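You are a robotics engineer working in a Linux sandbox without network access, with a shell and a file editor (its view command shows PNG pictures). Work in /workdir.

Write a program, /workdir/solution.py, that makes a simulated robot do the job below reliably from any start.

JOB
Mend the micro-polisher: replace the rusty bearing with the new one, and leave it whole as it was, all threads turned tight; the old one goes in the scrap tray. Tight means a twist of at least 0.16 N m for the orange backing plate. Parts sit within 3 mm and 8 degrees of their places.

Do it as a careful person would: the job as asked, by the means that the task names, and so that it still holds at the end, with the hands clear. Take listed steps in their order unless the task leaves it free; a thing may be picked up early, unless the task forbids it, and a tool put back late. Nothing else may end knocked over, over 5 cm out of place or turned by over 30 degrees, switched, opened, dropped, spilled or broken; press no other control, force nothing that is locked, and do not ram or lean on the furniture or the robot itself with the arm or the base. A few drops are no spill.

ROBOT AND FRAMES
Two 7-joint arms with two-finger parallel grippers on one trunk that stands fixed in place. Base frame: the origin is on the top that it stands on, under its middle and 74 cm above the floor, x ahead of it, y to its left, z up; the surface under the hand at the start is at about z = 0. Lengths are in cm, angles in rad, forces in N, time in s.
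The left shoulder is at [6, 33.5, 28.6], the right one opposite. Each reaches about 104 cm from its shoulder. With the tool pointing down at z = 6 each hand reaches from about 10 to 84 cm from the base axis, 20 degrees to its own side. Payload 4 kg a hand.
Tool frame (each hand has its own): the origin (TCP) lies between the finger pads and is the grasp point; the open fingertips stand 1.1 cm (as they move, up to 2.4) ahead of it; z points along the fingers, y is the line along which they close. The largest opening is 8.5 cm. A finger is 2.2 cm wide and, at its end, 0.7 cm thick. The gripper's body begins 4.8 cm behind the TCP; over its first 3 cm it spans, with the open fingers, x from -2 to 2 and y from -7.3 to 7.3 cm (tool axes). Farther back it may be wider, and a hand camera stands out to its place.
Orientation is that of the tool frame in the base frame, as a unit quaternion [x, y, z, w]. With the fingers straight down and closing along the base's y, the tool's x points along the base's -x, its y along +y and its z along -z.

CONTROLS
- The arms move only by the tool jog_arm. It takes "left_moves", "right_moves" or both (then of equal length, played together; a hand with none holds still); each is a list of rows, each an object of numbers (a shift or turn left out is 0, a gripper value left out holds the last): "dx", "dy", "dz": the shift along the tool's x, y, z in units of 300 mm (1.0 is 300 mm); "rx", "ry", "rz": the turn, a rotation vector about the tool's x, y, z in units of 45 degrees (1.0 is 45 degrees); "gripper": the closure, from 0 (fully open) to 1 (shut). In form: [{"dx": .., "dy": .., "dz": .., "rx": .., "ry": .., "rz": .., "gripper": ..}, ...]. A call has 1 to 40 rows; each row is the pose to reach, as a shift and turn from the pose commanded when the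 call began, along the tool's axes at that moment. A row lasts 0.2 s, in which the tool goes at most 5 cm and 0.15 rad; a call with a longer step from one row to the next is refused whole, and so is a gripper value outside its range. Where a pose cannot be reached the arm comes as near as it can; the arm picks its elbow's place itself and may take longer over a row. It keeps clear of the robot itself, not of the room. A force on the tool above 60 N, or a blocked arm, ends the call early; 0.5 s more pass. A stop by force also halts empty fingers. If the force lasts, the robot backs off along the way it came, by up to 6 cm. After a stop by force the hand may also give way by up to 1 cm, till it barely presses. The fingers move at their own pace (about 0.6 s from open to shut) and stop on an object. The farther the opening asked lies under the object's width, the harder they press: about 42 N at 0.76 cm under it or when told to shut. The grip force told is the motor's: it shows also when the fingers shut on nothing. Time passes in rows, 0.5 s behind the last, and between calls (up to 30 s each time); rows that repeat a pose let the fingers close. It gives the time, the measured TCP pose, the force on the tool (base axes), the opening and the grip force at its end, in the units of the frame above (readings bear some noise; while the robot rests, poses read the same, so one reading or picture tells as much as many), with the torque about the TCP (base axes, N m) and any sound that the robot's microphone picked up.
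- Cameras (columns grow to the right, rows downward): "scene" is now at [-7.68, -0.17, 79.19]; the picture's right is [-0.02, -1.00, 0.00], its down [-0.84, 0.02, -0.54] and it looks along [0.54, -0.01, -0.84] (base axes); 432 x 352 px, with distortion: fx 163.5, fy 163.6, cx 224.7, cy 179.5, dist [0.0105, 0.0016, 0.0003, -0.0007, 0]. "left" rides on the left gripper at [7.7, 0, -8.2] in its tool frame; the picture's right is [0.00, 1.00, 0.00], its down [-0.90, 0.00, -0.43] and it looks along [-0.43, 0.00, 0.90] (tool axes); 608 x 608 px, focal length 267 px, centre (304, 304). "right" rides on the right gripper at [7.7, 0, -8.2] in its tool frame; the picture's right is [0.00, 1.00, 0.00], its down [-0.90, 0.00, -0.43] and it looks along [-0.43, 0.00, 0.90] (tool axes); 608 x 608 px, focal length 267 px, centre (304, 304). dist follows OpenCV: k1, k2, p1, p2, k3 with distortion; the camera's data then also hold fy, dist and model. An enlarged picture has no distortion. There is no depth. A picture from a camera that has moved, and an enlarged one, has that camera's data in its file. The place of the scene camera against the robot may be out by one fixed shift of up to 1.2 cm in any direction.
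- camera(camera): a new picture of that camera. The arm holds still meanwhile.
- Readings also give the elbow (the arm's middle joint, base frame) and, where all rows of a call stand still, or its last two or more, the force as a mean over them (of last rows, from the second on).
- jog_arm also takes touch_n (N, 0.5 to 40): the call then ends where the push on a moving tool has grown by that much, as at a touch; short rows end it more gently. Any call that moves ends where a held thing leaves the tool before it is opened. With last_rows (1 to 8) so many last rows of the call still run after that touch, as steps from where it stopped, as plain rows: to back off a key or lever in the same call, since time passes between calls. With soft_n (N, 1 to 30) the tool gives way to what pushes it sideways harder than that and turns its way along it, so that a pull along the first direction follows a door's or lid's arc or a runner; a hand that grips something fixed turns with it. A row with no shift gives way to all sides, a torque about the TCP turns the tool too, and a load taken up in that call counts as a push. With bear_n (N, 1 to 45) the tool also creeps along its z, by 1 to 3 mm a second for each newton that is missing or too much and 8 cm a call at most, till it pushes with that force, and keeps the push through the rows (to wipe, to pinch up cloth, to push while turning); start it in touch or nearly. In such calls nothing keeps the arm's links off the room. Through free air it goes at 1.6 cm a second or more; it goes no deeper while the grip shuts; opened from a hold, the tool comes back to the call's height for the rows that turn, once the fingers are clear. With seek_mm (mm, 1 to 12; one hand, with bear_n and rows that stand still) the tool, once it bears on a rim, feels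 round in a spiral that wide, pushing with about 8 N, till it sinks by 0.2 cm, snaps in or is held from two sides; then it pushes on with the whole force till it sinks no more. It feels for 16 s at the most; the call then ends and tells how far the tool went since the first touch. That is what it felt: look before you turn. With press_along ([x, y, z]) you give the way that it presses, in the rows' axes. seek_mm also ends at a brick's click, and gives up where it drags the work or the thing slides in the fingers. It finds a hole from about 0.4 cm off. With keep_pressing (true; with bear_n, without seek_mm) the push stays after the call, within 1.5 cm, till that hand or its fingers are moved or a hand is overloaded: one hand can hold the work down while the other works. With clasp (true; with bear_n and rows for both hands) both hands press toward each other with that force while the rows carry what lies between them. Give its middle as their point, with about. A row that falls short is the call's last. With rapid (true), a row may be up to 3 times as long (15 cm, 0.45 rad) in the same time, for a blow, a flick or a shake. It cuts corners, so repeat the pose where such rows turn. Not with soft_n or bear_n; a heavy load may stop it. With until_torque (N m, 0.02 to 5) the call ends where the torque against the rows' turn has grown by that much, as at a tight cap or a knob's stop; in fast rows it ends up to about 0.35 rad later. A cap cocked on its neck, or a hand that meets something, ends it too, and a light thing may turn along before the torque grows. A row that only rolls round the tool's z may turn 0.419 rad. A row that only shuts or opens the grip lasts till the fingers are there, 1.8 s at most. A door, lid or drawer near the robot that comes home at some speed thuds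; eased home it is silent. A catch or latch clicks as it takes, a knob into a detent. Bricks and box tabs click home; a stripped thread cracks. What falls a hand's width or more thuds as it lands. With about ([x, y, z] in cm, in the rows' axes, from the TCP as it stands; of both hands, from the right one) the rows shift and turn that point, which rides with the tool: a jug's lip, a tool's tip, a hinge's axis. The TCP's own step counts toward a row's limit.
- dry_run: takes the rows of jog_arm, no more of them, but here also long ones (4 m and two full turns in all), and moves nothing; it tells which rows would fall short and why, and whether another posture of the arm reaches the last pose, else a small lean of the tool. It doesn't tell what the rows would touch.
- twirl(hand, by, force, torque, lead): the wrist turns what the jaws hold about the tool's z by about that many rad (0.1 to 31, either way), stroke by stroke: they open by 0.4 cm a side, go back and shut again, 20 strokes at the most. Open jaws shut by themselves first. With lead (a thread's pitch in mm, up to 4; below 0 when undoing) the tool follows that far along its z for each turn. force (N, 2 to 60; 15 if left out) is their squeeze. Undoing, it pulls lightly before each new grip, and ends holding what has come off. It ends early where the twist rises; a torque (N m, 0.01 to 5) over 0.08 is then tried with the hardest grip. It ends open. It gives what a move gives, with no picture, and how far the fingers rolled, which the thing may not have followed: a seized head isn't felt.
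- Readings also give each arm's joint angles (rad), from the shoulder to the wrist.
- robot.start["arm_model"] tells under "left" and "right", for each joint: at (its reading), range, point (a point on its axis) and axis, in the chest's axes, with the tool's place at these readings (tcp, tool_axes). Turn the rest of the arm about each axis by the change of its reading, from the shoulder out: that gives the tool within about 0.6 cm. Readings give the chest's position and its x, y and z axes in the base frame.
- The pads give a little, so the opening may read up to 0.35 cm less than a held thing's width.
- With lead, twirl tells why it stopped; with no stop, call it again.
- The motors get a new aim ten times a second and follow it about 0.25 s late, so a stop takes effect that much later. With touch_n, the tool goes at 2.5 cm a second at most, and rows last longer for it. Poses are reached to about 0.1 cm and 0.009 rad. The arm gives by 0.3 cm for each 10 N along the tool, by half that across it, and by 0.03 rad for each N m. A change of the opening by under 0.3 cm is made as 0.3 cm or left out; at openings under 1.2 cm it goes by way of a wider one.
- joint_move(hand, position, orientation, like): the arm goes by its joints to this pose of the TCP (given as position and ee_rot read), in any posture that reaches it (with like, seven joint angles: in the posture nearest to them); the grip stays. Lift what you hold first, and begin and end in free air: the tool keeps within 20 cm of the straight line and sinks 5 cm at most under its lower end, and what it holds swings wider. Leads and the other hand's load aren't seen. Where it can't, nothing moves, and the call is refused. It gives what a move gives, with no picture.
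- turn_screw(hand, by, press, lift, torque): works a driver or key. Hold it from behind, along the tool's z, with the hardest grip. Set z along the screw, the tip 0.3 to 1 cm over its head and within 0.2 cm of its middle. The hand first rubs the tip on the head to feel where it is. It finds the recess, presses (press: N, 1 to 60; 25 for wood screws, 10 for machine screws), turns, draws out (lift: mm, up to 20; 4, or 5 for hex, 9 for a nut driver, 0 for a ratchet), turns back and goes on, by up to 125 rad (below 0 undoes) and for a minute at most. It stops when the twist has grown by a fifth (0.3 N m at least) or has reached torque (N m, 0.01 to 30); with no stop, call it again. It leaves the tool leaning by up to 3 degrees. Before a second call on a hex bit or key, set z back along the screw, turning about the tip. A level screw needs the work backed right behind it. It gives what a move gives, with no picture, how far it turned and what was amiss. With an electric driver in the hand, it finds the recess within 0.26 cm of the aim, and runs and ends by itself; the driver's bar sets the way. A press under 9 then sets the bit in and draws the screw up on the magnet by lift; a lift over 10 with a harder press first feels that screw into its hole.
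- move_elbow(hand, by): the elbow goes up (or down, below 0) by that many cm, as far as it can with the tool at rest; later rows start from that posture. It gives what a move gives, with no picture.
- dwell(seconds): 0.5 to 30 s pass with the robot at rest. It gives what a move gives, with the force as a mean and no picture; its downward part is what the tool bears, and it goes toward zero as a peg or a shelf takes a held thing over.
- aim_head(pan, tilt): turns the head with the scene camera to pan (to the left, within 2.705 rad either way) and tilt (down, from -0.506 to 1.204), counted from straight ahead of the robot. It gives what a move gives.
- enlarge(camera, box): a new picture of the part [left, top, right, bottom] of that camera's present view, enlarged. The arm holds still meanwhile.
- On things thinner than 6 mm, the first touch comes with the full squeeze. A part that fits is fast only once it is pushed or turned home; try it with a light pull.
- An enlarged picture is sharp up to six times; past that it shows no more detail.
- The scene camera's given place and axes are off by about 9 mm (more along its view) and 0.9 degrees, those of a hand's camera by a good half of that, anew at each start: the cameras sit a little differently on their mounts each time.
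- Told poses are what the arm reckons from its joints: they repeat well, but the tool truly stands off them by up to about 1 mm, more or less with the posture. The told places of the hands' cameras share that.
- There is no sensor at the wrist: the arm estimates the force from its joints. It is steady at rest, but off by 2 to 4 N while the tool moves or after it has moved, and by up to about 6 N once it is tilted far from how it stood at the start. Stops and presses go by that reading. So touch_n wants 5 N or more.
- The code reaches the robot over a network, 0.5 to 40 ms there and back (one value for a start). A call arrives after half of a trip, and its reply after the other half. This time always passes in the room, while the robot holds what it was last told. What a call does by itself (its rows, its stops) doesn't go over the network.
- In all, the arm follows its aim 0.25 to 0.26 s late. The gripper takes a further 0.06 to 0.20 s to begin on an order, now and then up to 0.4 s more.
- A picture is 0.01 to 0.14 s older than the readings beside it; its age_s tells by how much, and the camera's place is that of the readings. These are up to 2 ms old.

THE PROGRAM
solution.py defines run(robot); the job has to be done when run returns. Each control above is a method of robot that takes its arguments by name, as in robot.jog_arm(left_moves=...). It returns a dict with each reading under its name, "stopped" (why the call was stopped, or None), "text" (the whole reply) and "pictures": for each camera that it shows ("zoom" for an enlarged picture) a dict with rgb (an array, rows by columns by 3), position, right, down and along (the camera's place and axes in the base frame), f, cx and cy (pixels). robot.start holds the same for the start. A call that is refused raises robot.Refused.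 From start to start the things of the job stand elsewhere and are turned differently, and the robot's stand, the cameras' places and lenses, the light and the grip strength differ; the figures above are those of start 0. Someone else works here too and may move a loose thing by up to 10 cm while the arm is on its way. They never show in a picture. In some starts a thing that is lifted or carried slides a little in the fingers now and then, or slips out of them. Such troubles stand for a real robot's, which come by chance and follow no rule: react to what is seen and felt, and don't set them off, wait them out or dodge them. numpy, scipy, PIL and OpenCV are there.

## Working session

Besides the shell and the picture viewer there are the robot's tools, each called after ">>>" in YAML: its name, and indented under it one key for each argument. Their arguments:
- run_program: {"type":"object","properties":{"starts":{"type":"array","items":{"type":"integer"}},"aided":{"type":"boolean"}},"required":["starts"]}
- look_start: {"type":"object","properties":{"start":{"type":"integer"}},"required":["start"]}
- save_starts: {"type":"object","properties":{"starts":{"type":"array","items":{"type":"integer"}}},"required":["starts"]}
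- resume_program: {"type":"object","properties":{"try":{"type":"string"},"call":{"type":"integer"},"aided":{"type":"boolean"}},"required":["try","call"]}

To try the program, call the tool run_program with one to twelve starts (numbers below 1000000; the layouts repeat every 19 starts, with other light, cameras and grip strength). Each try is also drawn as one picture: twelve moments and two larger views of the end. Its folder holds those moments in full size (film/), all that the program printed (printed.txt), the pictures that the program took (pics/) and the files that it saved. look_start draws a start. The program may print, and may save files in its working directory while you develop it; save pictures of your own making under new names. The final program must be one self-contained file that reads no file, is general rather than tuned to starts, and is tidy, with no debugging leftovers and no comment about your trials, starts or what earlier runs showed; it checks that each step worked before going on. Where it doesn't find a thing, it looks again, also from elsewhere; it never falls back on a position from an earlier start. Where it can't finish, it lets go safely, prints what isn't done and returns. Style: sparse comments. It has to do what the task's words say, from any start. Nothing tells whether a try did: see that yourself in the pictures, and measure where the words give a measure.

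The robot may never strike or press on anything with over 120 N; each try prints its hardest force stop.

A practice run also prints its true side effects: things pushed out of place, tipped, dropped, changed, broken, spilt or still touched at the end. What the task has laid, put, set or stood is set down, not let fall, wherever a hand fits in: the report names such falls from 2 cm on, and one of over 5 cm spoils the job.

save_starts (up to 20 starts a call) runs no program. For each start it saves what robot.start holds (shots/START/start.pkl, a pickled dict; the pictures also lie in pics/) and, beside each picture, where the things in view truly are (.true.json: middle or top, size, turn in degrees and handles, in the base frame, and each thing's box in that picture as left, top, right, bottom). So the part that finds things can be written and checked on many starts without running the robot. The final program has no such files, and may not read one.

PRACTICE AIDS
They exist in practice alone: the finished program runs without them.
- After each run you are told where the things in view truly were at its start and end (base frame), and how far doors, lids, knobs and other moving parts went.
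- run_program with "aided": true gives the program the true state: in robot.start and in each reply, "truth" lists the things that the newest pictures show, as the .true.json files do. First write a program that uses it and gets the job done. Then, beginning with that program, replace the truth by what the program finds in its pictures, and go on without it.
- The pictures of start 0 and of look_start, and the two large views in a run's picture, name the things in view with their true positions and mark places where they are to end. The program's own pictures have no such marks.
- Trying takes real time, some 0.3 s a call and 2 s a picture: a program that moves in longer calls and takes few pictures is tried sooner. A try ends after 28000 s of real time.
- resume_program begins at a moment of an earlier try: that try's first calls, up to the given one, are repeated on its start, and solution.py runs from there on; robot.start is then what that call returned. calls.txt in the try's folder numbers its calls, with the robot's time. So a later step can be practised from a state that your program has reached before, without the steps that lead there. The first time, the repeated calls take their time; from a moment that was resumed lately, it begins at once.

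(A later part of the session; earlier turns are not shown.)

>>> run_program:
  starts: [0,1,2,3,4,7,8,10,11,13,14,15]
  aided: true

```text
start 0: the program ran to its end; ended at 16 s after 12 calls; force stops 0; side effects: none; picture: runs/015_start0/film.png
truly, at the start (base frame, cm): micro-polisher middle [37.7, 1.3, 5.8], turned 41.0 degrees; new bearing middle [63.1, -4.7, 1.1], turned -14.0 degrees; bearing cover middle [45.1, 7.8, 6.8], turned 41.0 degrees; blue dust seal middle [45.1, 7.8, 8.0], turned 41.0 degrees; brass counterweight middle [45.5, 8.1, 9.0], turned 41.0 degrees; orange backing plate middle [45.1, 7.8, 11.9], turned 41.0 degrees; yellow foam pad middle [45.1, 7.8, 14.2], turned 41.0 degrees; scrap tray top [63.2, 10.1, 0.4], turned -1.0 degrees; polisher leaflet middle [40.5, 29.1, 13.3], turned -6.0 degrees; garage door section middle [51.1, 57.6, 42.7], turned to -0.0 degrees (shut 0.0, open 95.0); teal parts tray middle [63.1, -4.7, 0.6], turned -14.0 degrees
truly, at the end (base frame, cm): micro-polisher middle [37.7, 1.3, 5.8], turned 41.0 degrees; new bearing middle [63.1, -4.7, 1.1], turned -14.0 degrees; bearing cover middle [45.1, 7.8, 6.8], turned 41.0 degrees; blue dust seal middle [45.1, 7.8, 8.0], turned 41.0 degrees; brass counterweight middle [45.5, 8.1, 9.0], turned 41.0 degrees; orange backing plate middle [45.1, 7.8, 11.9], turned 41.0 degrees; yellow foam pad middle [45.1, 7.8, 14.2], turned 41.0 degrees; scrap tray top [63.2, 10.1, 0.4], turned -1.0 degrees; polisher leaflet middle [40.5, 29.1, 13.3], turned -6.0 degrees
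truly, parts that move: garage door section turns from 0 (shut) to 95 (open) degrees: -0 at the start, -0 to -0 on the way, -0 at the end
   l 1 n2  -> [38.9  24.47 42.  ] h3.14 j7 -2.88 el [ 9 33 71] F[ 0.2  2.2 -0.4] T-0.15 op 8.50 
   r 2 n3  -> [36.64 -8.39 42.03] h3.14 j7 2.41 el [ 14 -30  70] F[-0.7 -0.6 -0.3] T0.12 op 8.50 
   l 7 n20  -> [41.63 18.82 42.  ] h-0.67 j7 -0.41 el [ 4 34 71] F[0.2 0.4 1.1] T-0.28 op 8.50 
   l 8 n3  -> [41.96 17.96 42.05] h-0.30 j7 0.11 el [ 3 34 70] F[-1.1  0.7  1.1] T-0.22 op 8.50 
   r 12 n20  -> [ 41.36 -16.7   41.99] h0.67 j7 0.33 el [  5 -34  71] F[-3.7  0.1 -0.1] T0.03 op 8.50 
   r 13 n3  -> [ 42.   -17.94  42.07] h0.30 j7 -0.12 el [  3 -34  71] F[-2.  -1.4  0.5] T0.14 op 8.50 
   l 15 n4  -> [28.01 16.   41.98] h-0.30 j7 0.30 el [-8 37 68] F[0.6 1.4 1.7] T-0.26 op 8.50 
   r 16 n4  -> [ 28.   -16.02  42.  ] h0.30 j7 -0.38 el [ -6 -39  68] F[-1.1  0.8  1. ] T0.01 op 8.50

start 1: the program ran to its end; ended at 16 s after 12 calls; force stops 0; side effects: none; picture: runs/015_start1/film.png
truly, at the start (base frame, cm): micro-polisher middle [40.4, -4.5, 5.8], turned -16.0 degrees; new bearing middle [65.5, -6.2, 1.1], turned 0.0 degrees; bearing cover middle [49.8, -7.2, 6.8], turned -16.0 degrees; blue dust seal middle [49.8, -7.2, 8.0], turned -16.0 degrees; brass counterweight middle [50.3, -7.3, 9.0], turned -16.0 degrees; white spacer middle [49.8, -7.2, 10.0], turned -16.0 degrees; orange backing plate middle [49.8, -7.2, 11.9], turned -16.0 degrees; yellow foam pad middle [49.8, -7.2, 14.2], turned -16.0 degrees; scrap tray top [66.9, 7.6, 0.4], turned 3.0 degrees; polisher leaflet middle [48.3, 28.1, 13.3], turned 0.0 degrees; teal parts tray middle [65.5, -6.2, 0.6], turned 0.0 degrees
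truly, at the end (base frame, cm): micro-polisher middle [40.4, -4.5, 5.8], turned -16.0 degrees; new bearing middle [65.5, -6.2, 1.1], turned 0.0 degrees; bearing cover middle [49.8, -7.2, 6.8], turned -16.0 degrees; blue dust seal middle [49.8, -7.2, 8.0], turned -16.0 degrees; brass counterweight middle [50.3, -7.3, 9.0], turned -16.0 degrees; orange backing plate middle [49.8, -7.2, 11.9], turned -16.0 degrees; yellow foam pad middle [49.8, -7.2, 14.2], turned -16.0 degrees; scrap tray top [66.9, 7.6, 0.4], turned 3.0 degrees; polisher leaflet middle [48.3, 28.1, 13.3], turned 0.0 degrees
truly, parts that move: garage door section turns from 0 (shut) to 95 (open) degrees: -0 at the start, -0 to -0 on the way, -0 at the end
   l 1 n2  -> [35.31 12.98 42.05] h3.14 j7 -2.49 el [11 33 70] F[ 0.1  0.6 -0.2] T-0.15 op 8.51 
   r 2 n2  -> [ 42.2  -18.33  42.01] h3.14 j7 2.52 el [ 17 -37  69] F[ 0.9 -0.5 -1.9] T0.03 op 8.51 
   l 6 n20  -> [41.09 17.32 42.04] h-0.67 j7 -0.36 el [ 4 34 71] F[ 0.9  1.1 -0.5] T-0.21 op 8.51 
   l 8 n3  -> [42.02 18.03 42.02] h-0.30 j7 0.10 el [ 3 34 71] F[ 0.2 -0.3  0. ] T0.00 op 8.51 
   r 12 n20  -> [ 42.03 -17.98  42.04] h0.67 j7 0.40 el [  5 -33  71] F[-0.1 -0.1 -0.5] T-0.20 op 8.51 
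   r 13 n3  -> [ 42.03 -18.02  41.99] h0.30 j7 -0.07 el [  3 -33  71] F[ 0.3 -0.1 -2.7] T-0.03 op 8.51 
   l 15 n4  -> [27.94 16.08 41.98] h-0.30 j7 0.26 el [-8 36 68] F[ 0.8 -0.1 -0.9] T-0.18 op 8.51 
   r 16 n4  -> [ 27.97 -16.01  42.02] h0.30 j7 -0.04 el [-11 -30  67] F[ 1.1 -0.7 -2.1] T-0.10 op 8.51

start 2: the program ran to its end; ended at 17 s after 12 calls; force stops 0; side effects: none; picture: runs/015_start2/film.png
truly, at the start (base frame, cm): micro-polisher middle [44.6, 8.1, 5.8], turned -128.0 degrees; new bearing middle [18.4, 6.2, 1.1], turned -163.0 degrees; bearing cover middle [38.5, 0.4, 6.8], turned -128.0 degrees; blue dust seal middle [38.5, 0.4, 8.0], turned -128.0 degrees; brass counterweight middle [38.2, 0.0, 9.0], turned -128.0 degrees; orange backing plate middle [38.5, 0.4, 11.9], turned -128.0 degrees; yellow foam pad middle [38.5, 0.4, 14.2], turned -128.0 degrees; scrap tray top [12.2, -10.3, 0.4], turned 176.0 degrees; polisher leaflet middle [41.3, -28.2, 13.3], turned -179.0 degrees; teal parts tray middle [18.4, 6.2, 0.6], turned -163.0 degrees; scrap tray middle [12.2, -10.3, 1.2], turned 176.0 degrees
truly, at the end (base frame, cm): micro-polisher middle [44.6, 8.1, 5.8], turned -128.0 degrees; new bearing middle [18.4, 6.2, 1.1], turned -163.0 degrees; bearing cover middle [38.5, 0.4, 6.8], turned -128.0 degrees; blue dust seal middle [38.5, 0.4, 8.0], turned -128.0 degrees; brass counterweight middle [38.2, 0.0, 9.0], turned -128.0 degrees; orange backing plate middle [38.5, 0.4, 11.9], turned -128.0 degrees; yellow foam pad middle [38.5, 0.4, 14.2], turned -128.0 degrees; scrap tray top [12.2, -10.3, 0.4], turned 176.0 degrees; polisher leaflet middle [41.3, -28.2, 13.3], turned -179.0 degrees; garage door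 section middle [29.0, -57.6, 42.7], turned to -0.0 degrees (shut 0.0, open 95.0); teal parts tray middle [18.4, 6.2, 0.6], turned -163.0 degrees; scrap tray middle [12.2, -10.3, 1.2], turned 176.0 degrees
truly, parts that move: garage door section turns from 0 (shut) to 95 (open) degrees: -0 at the start, -0 to -0 on the way, -0 at the end
   l 1 n1  -> [34.68 14.47 41.99] h3.14 j7 -2.53 el [ 9 33 71] F[ 0.1 -0.6 -1.5] T0.01 op 8.51 
   r 2 n3  -> [ 44.14 -12.83  42.12] h3.14 j7 2.46 el [ 20 -33  68] F[ 1.4 -0.3 -1.2] T-0.11 op 8.51 
   l 7 n20  -> [41.15 17.52 41.99] h-0.67 j7 -0.36 el [ 4 34 71] F[-1.3 -0.4  0.4] T-0.11 op 8.51 
   l 8 n3  -> [42.06 18.05 42.01] h-0.30 j7 0.10 el [ 3 34 71] F[-2.5 -0.9 -0.3] T0.07 op 8.51 
   r 12 n20  -> [ 42.26 -17.3   42.03] h0.67 j7 0.36 el [  6 -34  71] F[-0.6  1.3 -1.5] T0.12 op 8.51 
   r 14 n3  -> [ 41.93 -17.96  42.01] h0.30 j7 -0.10 el [  3 -34  70] F[-1.1  2.6 -1. ] T-0.11 op 8.51 
   l 15 n4  -> [28.03 16.01 42.  ] h-0.30 j7 0.27 el [-8 37 68] F[-0.3 -0.7  0.5] T0.08 op 8.51 
   r 16 n4  -> [ 27.95 -16.01  42.02] h0.30 j7 -0.20 el [ -9 -35  68] F[-0.1  2.  -1.6] T0.03 op 8.51

start 3: the program ran to its end; ended at 16 s after 12 calls; force stops 0; side effects: none; picture: runs/015_start3/film.png
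truly, at the start (base frame, cm): micro-polisher middle [34.0, 18.1, 5.8], turned -66.0 degrees; new bearing middle [23.4, -25.4, 1.1], turned -66.0 degrees; bearing cover middle [38.1, 9.1, 6.8], turned -66.0 degrees; blue dust seal middle [38.1, 9.1, 8.0], turned -66.0 degrees; brass counterweight middle [38.3, 8.7, 9.0], turned -66.0 degrees; orange backing plate middle [38.1, 9.1, 11.9], turned -66.0 degrees; yellow foam pad middle [38.1, 9.1, 14.2], turned -66.0 degrees; scrap tray top [39.5, -22.6, 0.4], turned -99.0 degrees; polisher leaflet middle [58.2, -7.0, 13.3], turned -90.0 degrees; scrap tray middle [39.5, -22.6, 1.2], turned -99.0 degrees; teal parts tray middle [23.4, -25.4, 0.6], turned -66.0 degrees; garage door section middle [87.6, -11.1, 42.7], turned to -0.0 degrees (shut 0.0, open 95.0)
truly, at the end (base frame, cm): micro-polisher middle [34.0, 18.1, 5.8], turned -66.0 degrees; new bearing middle [23.4, -25.4, 1.1], turned -66.0 degrees; bearing cover middle [38.1, 9.1, 6.8], turned -66.0 degrees; blue dust seal middle [38.1, 9.1, 8.0], turned -66.0 degrees; brass counterweight middle [38.3, 8.7, 9.0], turned -66.0 degrees; orange backing plate middle [38.1, 9.1, 11.9], turned -66.0 degrees; yellow foam pad middle [38.1, 9.1, 14.2], turned -66.0 degrees; scrap tray top [39.5, -22.6, 0.4], turned -99.0 degrees; teal parts tray middle [23.4, -25.4, 0.6], turned -66.0 degrees; scrap tray middle [39.5, -22.6, 1.2], turned -99.0 degrees
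truly, parts that move: garage door section turns from 0 (shut) to 95 (open) degrees: -0 at the start, -0 to -0 on the way, -0 at the end
   l 1 n2  -> [39.39 23.71 42.05] h3.14 j7 -2.16 el [23 49 64] F[ 0.5 -0.3 -0.5] T-0.14 op 8.51 
   r 2 n3  -> [ 44.75 -10.68  41.97] h3.14 j7 2.49 el [ 20 -30  68] F[-2.   1.  -0.8] T0.07 op 8.51 
   l 7 n20  -> [41.67 18.75 42.03] h-0.67 j7 -0.22 el [ 7 39 70] F[ 0.6 -1.2 -0.2] T0.09 op 8.51 
   l 8 n3  -> [42.05 18.03 42.04] h-0.30 j7 0.28 el [ 6 38 70] F[ 0.  -2.2 -0.1] T0.13 op 8.51 
   r 12 n20  -> [ 42.35 -16.95  41.97] h0.67 j7 0.35 el [  6 -34  71] F[ 0.2  2.2 -0.5] T0.06 op 8.51 
   r 13 n3  -> [ 41.97 -17.92  41.98] h0.30 j7 -0.11 el [  3 -34  71] F[0.6 3.2 0.8] T0.04 op 8.51 
   l 15 n4  -> [27.92 16.08 42.01] h-0.30 j7 0.80 el [ 4 47 68] F[ 2.9 -1.8  0.5] T0.01 op 8.51 
   r 16 n4  -> [ 27.95 -15.99  41.96] h0.30 j7 -0.32 el [ -7 -38  68] F[-1.2  1.1  1.7] T0.18 op 8.51

start 4: the program ran to its end; ended at 17 s after 12 calls; force stops 0; side effects: none; picture: runs/015_start4/film.png
truly, at the start (base frame, cm): micro-polisher middle [31.6, -11.2, 5.8], turned -33.0 degrees; new bearing middle [66.9, -7.2, 1.1], turned -31.0 degrees; bearing cover middle [39.9, -16.5, 6.8], turned -33.0 degrees; blue dust seal middle [39.9, -16.5, 8.0], turned -33.0 degrees; brass counterweight middle [40.3, -16.8, 9.0], turned -33.0 degrees; white spacer middle [39.9, -16.5, 10.0], turned -33.0 degrees; orange backing plate middle [39.9, -16.5, 11.9], turned -33.0 degrees; yellow foam pad middle [39.9, -16.5, 14.2], turned -33.0 degrees; scrap tray top [68.8, 6.8, 0.4], turned 1.0 degrees; scrap tray middle [68.8, 6.8, 1.2], turned 1.0 degrees; teal parts tray middle [66.9, -7.2, 0.6], turned -31.0 degrees; polisher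 leaflet middle [42.5, 28.7, 13.3], turned -1.0 degrees
truly, at the end (base frame, cm): micro-polisher middle [31.6, -11.2, 5.8], turned -33.0 degrees; new bearing middle [66.9, -7.2, 1.1], turned -31.0 degrees; bearing cover middle [39.9, -16.5, 6.8], turned -33.0 degrees; blue dust seal middle [39.9, -16.5, 8.0], turned -33.0 degrees; brass counterweight middle [40.3, -16.8, 9.0], turned -33.0 degrees; white spacer middle [39.9, -16.5, 10.0], turned -33.0 degrees; orange backing plate middle [39.9, -16.5, 11.9], turned -33.0 degrees; yellow foam pad middle [39.9, -16.5, 14.2], turned -33.0 degrees; scrap tray top [68.8, 6.8, 0.4], turned 1.0 degrees; polisher leaflet middle [42.5, 28.7, 13.3], turned -1.0 degrees
truly, parts that move: garage door section turns from 0 (shut) to 95 (open) degrees: -0 at the start, -0 to -0 on the way, -0 at the end
   l 1 n3  -> [54.29  3.02 41.97] h3.14 j7 -2.52 el [32 20 60] F[-0.9  0.3  0. ] T0.33 op 8.53 
   r 2 n3  -> [ 40.05 -36.7   42.04] h3.14 j7 2.56 el [ 15 -54  64] F[-0.3 -1.   0.2] T-0.08 op 8.53 
   l 7 n20  -> [43.56 16.09 42.  ] h-0.67 j7 -0.33 el [ 7 33 71] F[-0.8 -0.5  0.8] T0.00 op 8.53 
   l 8 n3  -> [41.95 17.98 41.98] h-0.29 j7 0.13 el [ 3 34 70] F[ 1.4 -0.4  1. ] T0.10 op 8.53 
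   r 12 n20  -> [ 41.77 -20.49  42.03] h0.67 j7 0.92 el [  4 -19  68] F[-0.5 -0.4  0.7] T0.10 op 8.53 
   r 14 n3  -> [ 41.95 -18.    42.03] h0.30 j7 0.62 el [  2 -12  65] F[-2.3 -2.   0.9] T0.02 op 8.53 
   l 16 n4  -> [28.03 16.   42.03] h-0.30 j7 0.38 el [-6 39 68] F[-1.1  0.   1. ] T0.14 op 8.53 
   r 17 n4  -> [ 27.9  -16.01  42.05] h0.30 j7 0.66 el [-9 -8 59] F[0.8 1.1 0.3] T-0.01 op 8.53

start 7: the program ran to its end; ended at 16 s after 12 calls; force stops 0; side effects: none; picture: runs/015_start7/film.png
truly, at the start (base frame, cm): micro-polisher middle [29.0, -5.5, 5.8], turned -34.0 degrees; new bearing middle [61.6, -6.4, 1.1], turned -2.0 degrees; bearing cover middle [37.2, -11.0, 6.8], turned -34.0 degrees; blue dust seal middle [37.2, -11.0, 8.0], turned -34.0 degrees; brass counterweight middle [37.6, -11.2, 9.0], turned -34.0 degrees; orange backing plate middle [37.2, -11.0, 11.9], turned -34.0 degrees; yellow foam pad middle [37.2, -11.0, 14.2], turned -34.0 degrees; scrap tray top [65.0, 6.6, 0.4], turned 5.0 degrees; polisher leaflet middle [48.0, 28.1, 13.3], turned 0.0 degrees
truly, at the end (base frame, cm): micro-polisher middle [29.0, -5.5, 5.8], turned -34.0 degrees; new bearing middle [61.6, -6.4, 1.1], turned -2.0 degrees; bearing cover middle [37.2, -11.0, 6.8], turned -34.0 degrees; blue dust seal middle [37.2, -11.0, 8.0], turned -34.0 degrees; brass counterweight middle [37.6, -11.2, 9.0], turned -34.0 degrees; orange backing plate middle [37.2, -11.0, 11.9], turned -34.0 degrees; yellow foam pad middle [37.2, -11.0, 14.2], turned -34.0 degrees; scrap tray top [65.0, 6.6, 0.4], turned 5.0 degrees; polisher leaflet middle [48.0, 28.1, 13.3], turned 0.0 degrees
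truly, parts that move: garage door section turns from 0 (shut) to 95 (open) degrees: -0 at the start, -0 to -0 on the way, -0 at the end
   l 1 n1  -> [36.13 10.13 41.97] h3.14 j7 -2.44 el [13 31 70] F[ 0.6  1.4 -0.2] T0.07 op 8.53 
   r 2 n2  -> [ 38.96 -24.5   42.  ] h3.14 j7 2.53 el [ 14 -43  69] F[1.5 0.3 0.1] T0.06 op 8.53 
   l 7 n20  -> [41.27 16.91 41.98] h-0.67 j7 -0.34 el [ 5 34 71] F[-0.4  1.  -0.6] T0.03 op 8.53 
   l 8 n3  -> [41.92 18.02 42.05] h-0.30 j7 0.12 el [ 3 34 70] F[-0.6  1.5 -0.1] T0.02 op 8.53 
   r 12 n20  -> [ 41.65 -18.83  41.97] h0.67 j7 0.46 el [  4 -32  71] F[ 0.7  0.4 -0.3] T0.30 op 8.53 
   r 13 n3  -> [ 41.98 -17.97  42.04] h0.30 j7 0.02 el [  2 -30  70] F[ 0.3  1.5 -0.9] T0.12 op 8.53 
   l 15 n4  -> [27.94 16.07 41.99] h-0.30 j7 0.35 el [-7 38 68] F[ 0.   0.9 -1.3] T0.13 op 8.53 
   r 16 n4  -> [ 27.96 -15.96  42.04] h0.30 j7 0.20 el [-13 -23  65] F[0.4 0.8 0. ] T0.03 op 8.53

start 8: the program ran to its end; ended at 17 s after 12 calls; force stops 0; side effects: none; picture: runs/015_start8/film.png
truly, at the start (base frame, cm): micro-polisher middle [38.2, 1.1, 5.8], turned 36.0 degrees; new bearing middle [63.1, -7.3, 1.1], turned 23.0 degrees; bearing cover middle [46.1, 6.8, 6.8], turned 36.0 degrees; blue dust seal middle [46.1, 6.8, 8.0], turned 36.0 degrees; brass counterweight middle [46.5, 7.1, 9.0], turned 36.0 degrees; white spacer middle [46.1, 6.8, 10.0], turned 36.0 degrees; orange backing plate middle [46.1, 6.8, 11.9], turned 36.0 degrees; yellow foam pad middle [46.1, 6.8, 14.2], turned 36.0 degrees; scrap tray top [63.1, 9.3, 0.4], turned -25.0 degrees; polisher leaflet middle [48.4, 29.7, 13.3], turned -3.0 degrees; garage door section middle [51.1, 57.6, 42.7], turned to -0.0 degrees (shut 0.0, open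 95.0); teal parts tray middle [63.1, -7.3, 0.6], turned 23.0 degrees; scrap tray middle [63.1, 9.3, 1.2], turned -25.0 degrees
truly, at the end (base frame, cm): micro-polisher middle [38.2, 1.1, 5.8], turned 36.0 degrees; new bearing middle [63.1, -7.3, 1.1], turned 23.0 degrees; bearing cover middle [46.1, 6.8, 6.8], turned 36.0 degrees; blue dust seal middle [46.1, 6.8, 8.0], turned 36.0 degrees; brass counterweight middle [46.5, 7.1, 9.0], turned 36.0 degrees; orange backing plate middle [46.1, 6.8, 11.9], turned 36.0 degrees; yellow foam pad middle [46.1, 6.8, 14.2], turned 36.0 degrees; scrap tray top [63.1, 9.3, 0.4], turned -25.0 degrees; polisher leaflet middle [48.4, 29.7, 13.3], turned -3.0 degrees
truly, parts that move: garage door section turns from 0 (shut) to 95 (open) degrees: -0 at the start, -0 to -0 on the way, -0 at the end
   l 1 n2  -> [40.57 21.7  41.99] h3.14 j7 -2.78 el [12 33 70] F[ 1.2  0.1 -1.4] T0.07 op 8.53 
   r 2 n3  -> [ 43.05 -16.21  42.01] h3.14 j7 2.51 el [ 18 -35  69] F[ 0.1 -0.3 -0.1] T-0.21 op 8.53 
   l 7 n20  -> [41.78 18.44 41.99] h-0.67 j7 -0.40 el [ 4 34 71] F[ 0.4 -0.7 -0.8] T0.07 op 8.53 
   l 8 n3  -> [41.99 17.97 41.94] h-0.30 j7 0.10 el [ 3 34 71] F[-0.3  0.4 -0.1] T0.19 op 8.53 
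   r 13 n20  -> [ 42.12 -17.78  41.95] h0.67 j7 0.38 el [  5 -34  71] F[-0.2 -1.2 -0.2] T-0.17 op 8.53 
   r 14 n3  -> [ 42.04 -18.02  42.03] h0.30 j7 -0.08 el [  3 -33  71] F[ 0.9  0.1 -0.8] T0.08 op 8.53 
   l 15 n4  -> [28.   16.05 41.94] h-0.30 j7 0.27 el [-8 36 68] F[ 0.1 -1.1 -0.7] T0.15 op 8.53 
   r 17 n4  -> [ 27.92 -15.94  41.99] h0.30 j7 -0.13 el [-11 -32  67] F[ 1.2 -0.4 -0.4] T0.09 op 8.53

start 10: the program ran to its end; ended at 18 s after 12 calls; force stops 0; side effects: none; picture: runs/015_start10/film.png
truly, at the start (base frame, cm): micro-polisher middle [29.0, 17.6, 5.8], turned -111.0 degrees; new bearing middle [14.0, -16.3, 1.1], turned -81.0 degrees; bearing cover middle [25.5, 8.4, 6.8], turned -111.0 degrees; blue dust seal middle [25.5, 8.4, 8.0], turned -111.0 degrees; brass counterweight middle [25.3, 8.0, 9.0], turned -111.0 degrees; orange backing plate middle [25.5, 8.4, 11.9], turned -111.0 degrees; yellow foam pad middle [25.5, 8.4, 14.2], turned -111.0 degrees; scrap tray top [28.7, -19.0, 0.4], turned -91.0 degrees; garage door section middle [77.6, -1.1, 42.7], turned to -0.0 degrees (shut 0.0, open 95.0); polisher leaflet middle [49.1, 12.6, 13.3], turned -89.0 degrees; scrap tray middle [28.7, -19.0, 1.2], turned -91.0 degrees
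truly, at the end (base frame, cm): micro-polisher middle [29.0, 17.6, 5.8], turned -111.0 degrees; new bearing middle [14.0, -16.3, 1.1], turned -81.0 degrees; bearing cover middle [25.5, 8.4, 6.8], turned -111.0 degrees; blue dust seal middle [25.5, 8.4, 8.0], turned -111.0 degrees; brass counterweight middle [25.3, 8.0, 9.0], turned -111.0 degrees; orange backing plate middle [25.5, 8.4, 11.9], turned -111.0 degrees; yellow foam pad middle [25.5, 8.4, 14.2], turned -111.0 degrees; scrap tray top [28.7, -19.0, 0.4], turned -91.0 degrees; polisher leaflet middle [49.1, 12.6, 13.3], turned -89.0 degrees; scrap tray middle [28.7, -19.0, 1.2], turned -91.0 degrees; teal parts tray middle [14.0, -16.3, 0.6], turned -81.0 degrees
truly, parts that move: garage door section turns from 0 (shut) to 95 (open) degrees: -0 at the start, -0 to -0 on the way, -0 at the end
   l 1 n3  -> [50.37 43.32 42.05] h3.14 j7 2.69 el [22 30 67] F[ 1.  -0.9 -0.5] T-0.03 op 8.52 
   r 2 n2  -> [45.57 -5.91 41.9 ] h3.14 j7 2.46 el [ 22 -26  67] F[ 0.8 -0.2 -2. ] T-0.12 op 8.52 
   l 7 n20  -> [44.33 25.2  41.97] h0.68 j7 1.04 el [ 9 32 70] F[1.6 0.  0.6] T0.00 op 8.52 
   l 9 n8  -> [41.97 17.93 41.99] h-0.31 j7 0.15 el [ 4 35 70] F[ 0.6  0.  -0.4] T-0.06 op 8.52 
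   r 13 n20  -> [ 42.47 -16.42  41.96] h0.67 j7 0.33 el [  6 -34  71] F[ 1.   1.1 -0.6] T-0.09 op 8.52 
   r 14 n3  -> [ 41.95 -17.98  41.94] h0.30 j7 -0.13 el [  3 -35  71] F[ 1.2 -0.6  0.1] T0.03 op 8.52 
   l 16 n4  -> [27.93 16.   41.96] h-0.30 j7 0.50 el [-4 42 68] F[0.5 0.  0.6] T0.00 op 8.52 
   r 18 n4  -> [ 27.92 -16.05  41.86] h0.30 j7 -0.41 el [ -6 -40  68] F[1.1 0.3 0.1] T-0.08 op 8.52

start 11: the program ran to its end; ended at 16 s after 12 calls; force stops 0; side effects: none; picture: runs/015_start11/film.png
truly, at the start (base frame, cm): micro-polisher middle [38.0, 8.1, 5.8], turned 158.0 degrees; new bearing middle [13.9, 5.3, 1.1], turned 161.0 degrees; bearing cover middle [28.9, 11.7, 6.8], turned 158.0 degrees; blue dust seal middle [28.9, 11.7, 8.0], turned 158.0 degrees; brass counterweight middle [28.4, 11.8, 9.0], turned 158.0 degrees; white spacer middle [28.9, 11.7, 10.0], turned 158.0 degrees; orange backing plate middle [28.9, 11.7, 11.9], turned 158.0 degrees; yellow foam pad middle [28.9, 11.7, 14.2], turned 158.0 degrees; scrap tray top [12.3, -10.4, 0.4], turned -162.0 degrees; polisher leaflet middle [43.0, -29.2, 13.3], turned -179.0 degrees; scrap tray middle [12.3, -10.4, 1.2], turned -162.0 degrees
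truly, at the end (base frame, cm): micro-polisher middle [38.0, 8.1, 5.8], turned 158.0 degrees; new bearing middle [13.9, 5.3, 1.1], turned 161.0 degrees; bearing cover middle [28.9, 11.7, 6.8], turned 158.0 degrees; blue dust seal middle [28.9, 11.7, 8.0], turned 158.0 degrees; brass counterweight middle [28.4, 11.8, 9.0], turned 158.0 degrees; orange backing plate middle [28.9, 11.7, 11.9], turned 158.0 degrees; yellow foam pad middle [28.9, 11.7, 14.2], turned 158.0 degrees; scrap tray top [12.3, -10.4, 0.4], turned -162.0 degrees; polisher leaflet middle [43.0, -29.2, 13.3], turned -179.0 degrees; garage door section middle [28.9, -57.6, 42.7], turned to -0.0 degrees (shut 0.0, open 95.0); scrap tray middle [12.3, -10.4, 1.2], turned -162.0 degrees
truly, parts that move: garage door section turns from 0 (shut) to 95 (open) degrees: -0 at the start, -0 to -0 on the way, -0 at the end
   l 1 n2  -> [41.77 34.82 41.99] h-3.14 j7 -2.45 el [19 54 62] F[ 0.5 -0.4  0.4] T0.04 op 8.51 
   r 2 n2  -> [36.66 -8.45 41.99] h3.14 j7 2.41 el [ 14 -30  70] F[-0.4 -0.8  0.2] T-0.19 op 8.51 
   l 6 n20  -> [42.05 20.19 42.01] h-0.67 j7 -0.31 el [ 6 38 70] F[-0.3  1.2  2.5] T-0.13 op 8.51 
   l 8 n3  -> [42.05 17.98 41.99] h-0.30 j7 0.26 el [ 5 38 70] F[-0.9  1.2  1.5] T-0.04 op 8.51 
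   r 12 n20  -> [ 41.31 -16.76  41.97] h0.67 j7 0.33 el [  5 -34  71] F[-0.1  1.  -1.8] T-0.21 op 8.51 
   r 13 n3  -> [ 42.03 -17.97  42.  ] h0.30 j7 -0.12 el [  3 -34  71] F[-0.3  0.6 -2. ] T-0.06 op 8.51 
   l 15 n4  -> [28.02 16.09 42.06] h-0.30 j7 0.77 el [ 3 47 68] F[ 1.  -0.2  1.5] T-0.03 op 8.51 
   r 16 n4  -> [ 27.97 -16.04  41.98] h0.30 j7 -0.38 el [ -6 -39  68] F[ 0.6 -0.4 -1.6] T0.04 op 8.51

start 13: the program ran to its end; ended at 16 s after 12 calls; force stops 0; side effects: none; picture: runs/015_start13/film.png
truly, at the start (base frame, cm): micro-polisher middle [40.5, 0.4, 5.8], turned 142.0 degrees; new bearing middle [15.3, 4.3, 1.1], turned -154.0 degrees; bearing cover middle [32.8, 6.5, 6.8], turned 142.0 degrees; blue dust seal middle [32.8, 6.5, 8.0], turned 142.0 degrees; brass counterweight middle [32.4, 6.8, 9.0], turned 142.0 degrees; orange backing plate middle [32.8, 6.5, 11.9], turned 142.0 degrees; yellow foam pad middle [32.8, 6.5, 14.2], turned 142.0 degrees; scrap tray top [15.0, -10.0, 0.4], turned -180.0 degrees; polisher leaflet middle [46.7, -29.2, 13.3], turned -171.0 degrees; scrap tray middle [15.0, -10.0, 1.2], turned -180.0 degrees
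truly, at the end (base frame, cm): micro-polisher middle [40.5, 0.4, 5.8], turned 142.0 degrees; new bearing middle [15.3, 4.3, 1.1], turned -154.0 degrees; bearing cover middle [32.8, 6.5, 6.8], turned 142.0 degrees; blue dust seal middle [32.8, 6.5, 8.0], turned 142.0 degrees; brass counterweight middle [32.4, 6.8, 9.0], turned 142.0 degrees; orange backing plate middle [32.8, 6.5, 11.9], turned 142.0 degrees; yellow foam pad middle [32.8, 6.5, 14.2], turned 142.0 degrees; scrap tray top [15.0, -10.0, 0.4], turned -180.0 degrees; polisher leaflet middle [46.7, -29.2, 13.3], turned -171.0 degrees; garage door section middle [29.0, -57.6, 42.7], turned to -0.0 degrees (shut 0.0, open 95.0); scrap tray middle [15.0, -10.0, 1.2], turned -180.0 degrees
truly, parts that move: garage door section turns from 0 (shut) to 95 (open) degrees: -0 at the start, -0 to -0 on the way, -0 at the end
   l 1 n2  -> [40.37 22.13 42.03] h-3.14 j7 -2.35 el [19 45 67] F[ 1.3 -0.3 -1.7] T-0.08 op 8.51 
   r 2 n2  -> [ 43.74 -14.24  42.01] h-3.14 j7 2.49 el [ 19 -34  68] F[-0.3 -2.5  0.4] T0.04 op 8.51 
   l 6 n20  -> [41.8  18.51 41.98] h-0.67 j7 -0.44 el [ 4 32 71] F[ 1.   1.  -0.2] T-0.04 op 8.51 
   l 8 n3  -> [41.99 18.01 41.99] h-0.30 j7 -0.04 el [ 2 30 70] F[0.2 1.2 0.1] T-0.08 op 8.51 
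   r 12 n20  -> [ 42.23 -17.52  42.07] h0.67 j7 0.37 el [  5 -33  71] F[-1.1  1.5 -0.5] T0.05 op 8.51 
   r 13 n3  -> [ 41.98 -17.96  42.03] h0.30 j7 -0.09 el [  3 -34  70] F[-0.1 -0.2 -0.2] T-0.01 op 8.51 
   l 15 n4  -> [27.93 15.94 42.01] h-0.30 j7 -0.22 el [-13  22  65] F[1.8 0.5 0.6] T-0.01 op 8.51 
   r 16 n4  -> [ 27.91 -15.98  42.04] h0.30 j7 -0.18 el [-10 -34  68] F[ 1.9 -1.  -0.4] T0.17 op 8.51

start 14: the program ran to its end; ended at 18 s after 12 calls; force stops 0; side effects: none; picture: runs/015_start14/film.png
truly, at the start (base frame, cm): micro-polisher middle [41.4, -4.8, 5.8], turned -61.0 degrees; new bearing middle [63.9, -6.7, 1.1], turned 20.0 degrees; bearing cover middle [46.1, -13.4, 6.8], turned -61.0 degrees; blue dust seal middle [46.1, -13.4, 8.0], turned -61.0 degrees; brass counterweight middle [46.3, -13.9, 9.0], turned -61.0 degrees; white spacer middle [46.1, -13.4, 10.0], turned -61.0 degrees; orange backing plate middle [46.1, -13.4, 11.9], turned -61.0 degrees; yellow foam pad middle [46.1, -13.4, 14.2], turned -61.0 degrees; scrap tray top [67.0, 8.8, 0.4], turned -3.0 degrees; polisher leaflet middle [43.0, 29.1, 13.3], turned 0.0 degrees; scrap tray middle [67.0, 8.8, 1.2], turned -3.0 degrees; teal parts tray middle [63.9, -6.7, 0.6], turned 20.0 degrees
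truly, at the end (base frame, cm): micro-polisher middle [41.4, -4.8, 5.8], turned -61.0 degrees; new bearing middle [63.9, -6.7, 1.1], turned 20.0 degrees; bearing cover middle [46.1, -13.4, 6.8], turned -61.0 degrees; blue dust seal middle [46.1, -13.4, 8.0], turned -61.0 degrees; brass counterweight middle [46.3, -13.9, 9.0], turned -61.0 degrees; white spacer middle [46.1, -13.4, 10.0], turned -61.0 degrees; orange backing plate middle [46.1, -13.4, 11.9], turned -61.0 degrees; yellow foam pad middle [46.1, -13.4, 14.2], turned -61.0 degrees; scrap tray top [67.0, 8.8, 0.4], turned -3.0 degrees; polisher leaflet middle [43.0, 29.1, 13.3], turned 0.0 degrees
truly, parts that move: garage door section turns from 0 (shut) to 95 (open) degrees: -0 at the start, -0 to -0 on the way, -0 at the end
   l 1 n3  -> [53.61  8.79 41.95] h-3.14 j7 -2.55 el [29 26 63] F[-1.8 -0.1 -0.9] T0.06 op 8.53 
   r 2 n3  -> [ 50.35 -35.53  42.07] h-3.14 j7 -2.72 el [ 22 -23  66] F[-2.9  1.3 -1.5] T0.11 op 8.53 
   l 7 n20  -> [43.54 16.77 41.98] h-0.67 j7 -0.36 el [ 7 33 71] F[-0.7 -1.3 -0.4] T0.13 op 8.53 
   l 8 n3  -> [42.05 18.01 42.05] h-0.30 j7 0.12 el [ 3 34 71] F[-0.6 -1.   0.3] T0.02 op 8.53 
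   r 12 n20  -> [ 44.39 -22.95  41.96] h-0.68 j7 -1.04 el [  9 -30  70] F[ 0.3 -0.4 -1.5] T0.19 op 8.53 
   r 15 n8  -> [ 41.95 -17.94  41.97] h0.30 j7 -0.21 el [  5 -37  70] F[-1.3  0.3 -1.8] T0.02 op 8.53 
   l 16 n4  -> [27.94 16.05 42.01] h-0.30 j7 0.31 el [-8 38 68] F[-0.1 -1.2 -0.1] T0.03 op 8.53 
   r 18 n4  -> [ 27.93 -16.05  42.04] h0.30 j7 -0.68 el [  0 -45  68] F[ 0.9  2.1 -1.7] T0.04 op 8.53

start 15: the program ran to its end; ended at 17 s after 12 calls; force stops 0; side effects: none; picture: runs/015_start15/film.png
truly, at the start (base frame, cm): micro-polisher middle [36.2, 1.4, 5.8], turned -42.0 degrees; new bearing middle [61.4, -6.4, 1.1], turned 29.0 degrees; bearing cover middle [43.5, -5.2, 6.8], turned -42.0 degrees; blue dust seal middle [43.5, -5.2, 8.0], turned -42.0 degrees; brass counterweight middle [43.8, -5.5, 9.0], turned -42.0 degrees; white spacer middle [43.5, -5.2, 10.0], turned -42.0 degrees; orange backing plate middle [43.5, -5.2, 11.9], turned -42.0 degrees; yellow foam pad middle [43.5, -5.2, 14.2], turned -42.0 degrees; scrap tray top [65.1, 10.3, 0.4], turned -7.0 degrees; polisher leaflet middle [48.4, 30.4, 13.3], turned 4.0 degrees; garage door section middle [51.1, 57.6, 42.7], turned to -0.0 degrees (shut 0.0, open 95.0); scrap tray middle [65.1, 10.3, 1.2], turned -7.0 degrees
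truly, at the end (base frame, cm): micro-polisher middle [36.2, 1.4, 5.8], turned -42.0 degrees; new bearing middle [61.4, -6.4, 1.1], turned 29.0 degrees; bearing cover middle [43.5, -5.2, 6.8], turned -42.0 degrees; blue dust seal middle [43.5, -5.2, 8.0], turned -42.0 degrees; brass counterweight middle [43.8, -5.5, 9.0], turned -42.0 degrees; orange backing plate middle [43.5, -5.2, 11.9], turned -42.0 degrees; yellow foam pad middle [43.5, -5.2, 14.2], turned -42.0 degrees; scrap tray top [65.1, 10.3, 0.4], turned -7.0 degrees; polisher leaflet middle [48.4, 30.4, 13.3], turned 4.0 degrees
truly, parts that move: garage door section turns from 0 (shut) to 95 (open) degrees: -0 at the start, -0 to -0 on the way, -0 at the end
   l 1 n3  -> [41.44 19.91 41.97] h-3.14 j7 -2.70 el [13 34 70] F[-1.6  0.1  1.1] T-0.12 op 8.53 
   r 2 n2  -> [ 40.12 -22.53  42.03] h3.14 j7 2.52 el [ 15 -41  69] F[ 1.6 -0.7 -0.2] T-0.02 op 8.53 
   l 7 n20  -> [41.92 18.26 41.95] h-0.67 j7 -0.41 el [ 5 34 71] F[-0.4  0.8  1.2] T-0.09 op 8.53 
   l 8 n3  -> [41.95 17.99 41.98] h-0.30 j7 0.10 el [ 3 34 71] F[-1.5  0.1  0.8] T-0.07 op 8.53 
   r 12 n20  -> [ 41.75 -18.59  42.03] h0.67 j7 0.44 el [  4 -33  71] F[-0.5 -2.5  0.6] T0.18 op 8.53 
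   r 14 n3  -> [ 42.04 -18.03  42.03] h0.30 j7 -0.03 el [  2 -32  70] F[-1.9 -0.4  0.9] T0.10 op 8.53 
   l 15 n4  -> [27.91 15.98 41.98] h-0.30 j7 0.22 el [-9 35 68] F[-1.  -0.1  0.2] T-0.12 op 8.53 
   r 16 n4  -> [ 27.97 -15.97  41.99] h0.30 j7 0.13 el [-13 -25  65] F[-0.7 -1.2  0. ] T0.25 op 8.53
```

```bash
cd /workdir; ls runs | tail -12; cat runs/*start2/printed.txt
```

```text
015_start0
015_start1
015_start10
015_start11
015_start13
015_start14
015_start15
015_start2
015_start3
015_start4
015_start7
015_start8
   l 1 n1  -> [34.68 14.47 41.99] h3.14 j7 -2.53 el [ 9 33 71] F[ 0.1 -0.6 -1.5] T0.01 op 8.51 
   r 2 n3  -> [ 44.14 -12.83  42.12] h3.14 j7 2.46 el [ 20 -33  68] F[ 1.4 -0.3 -1.2] T-0.11 op 8.51 
   l 7 n20  -> [41.15 17.52 41.99] h-0.67 j7 -0.36 el [ 4 34 71] F[-1.3 -0.4  0.4] T-0.11 op 8.51 
   l 8 n3  -> [42.06 18.05 42.01] h-0.30 j7 0.10 el [ 3 34 71] F[-2.5 -0.9 -0.3] T0.07 op 8.51 
   r 12 n20  -> [ 42.26 -17.3   42.03] h0.67 j7 0.36 el [  6 -34  71] F[-0.6  1.3 -1.5] T0.12 op 8.51 
   r 14 n3  -> [ 41.93 -17.96  42.01] h0.30 j7 -0.10 el [  3 -34  70] F[-1.1  2.6 -1. ] T-0.11 op 8.51 
   l 15 n4  -> [28.03 16.01 42.  ] h-0.30 j7 0.27 el [-8 37 68] F[-0.3 -0.7  0.5] T0.08 op 8.51 
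   r 16 n4  -> [ 27.95 -16.01  42.02] h0.30 j7 -0.20 el [ -9 -35  68] F[-0.1  2.  -1.6] T0.03 op 8.51 
```

```bash
cd /workdir; ls runs/015_start2 runs/015_start2/pics; python - <<'E'
import cv2,numpy as np,pickle
rows=[]
for s in [1,10,13,15]:
    pics,T=pickle.load(open(f'runs/015_start{s}/survey.pkl','rb'))
    rows.append(np.hstack([cv2.resize(p['rgb'][...,::-1],(400,400)) for p in pics[2:]]))
cv2.imwrite('tmp/v.png',np.vstack(rows))
E
```

```text
runs/015_start2:
calls.txt
film
film.png
pics
printed.txt
solution.py
survey.pkl

runs/015_start2/pics:
000_left.json
000_left.png
000_right.json
000_right.png
000_scene.json
000_scene.png
009_left.json
009_left.png
010_right.json
010_right.png
013_left.json
013_left.png
014_right.json
014_right.png
```

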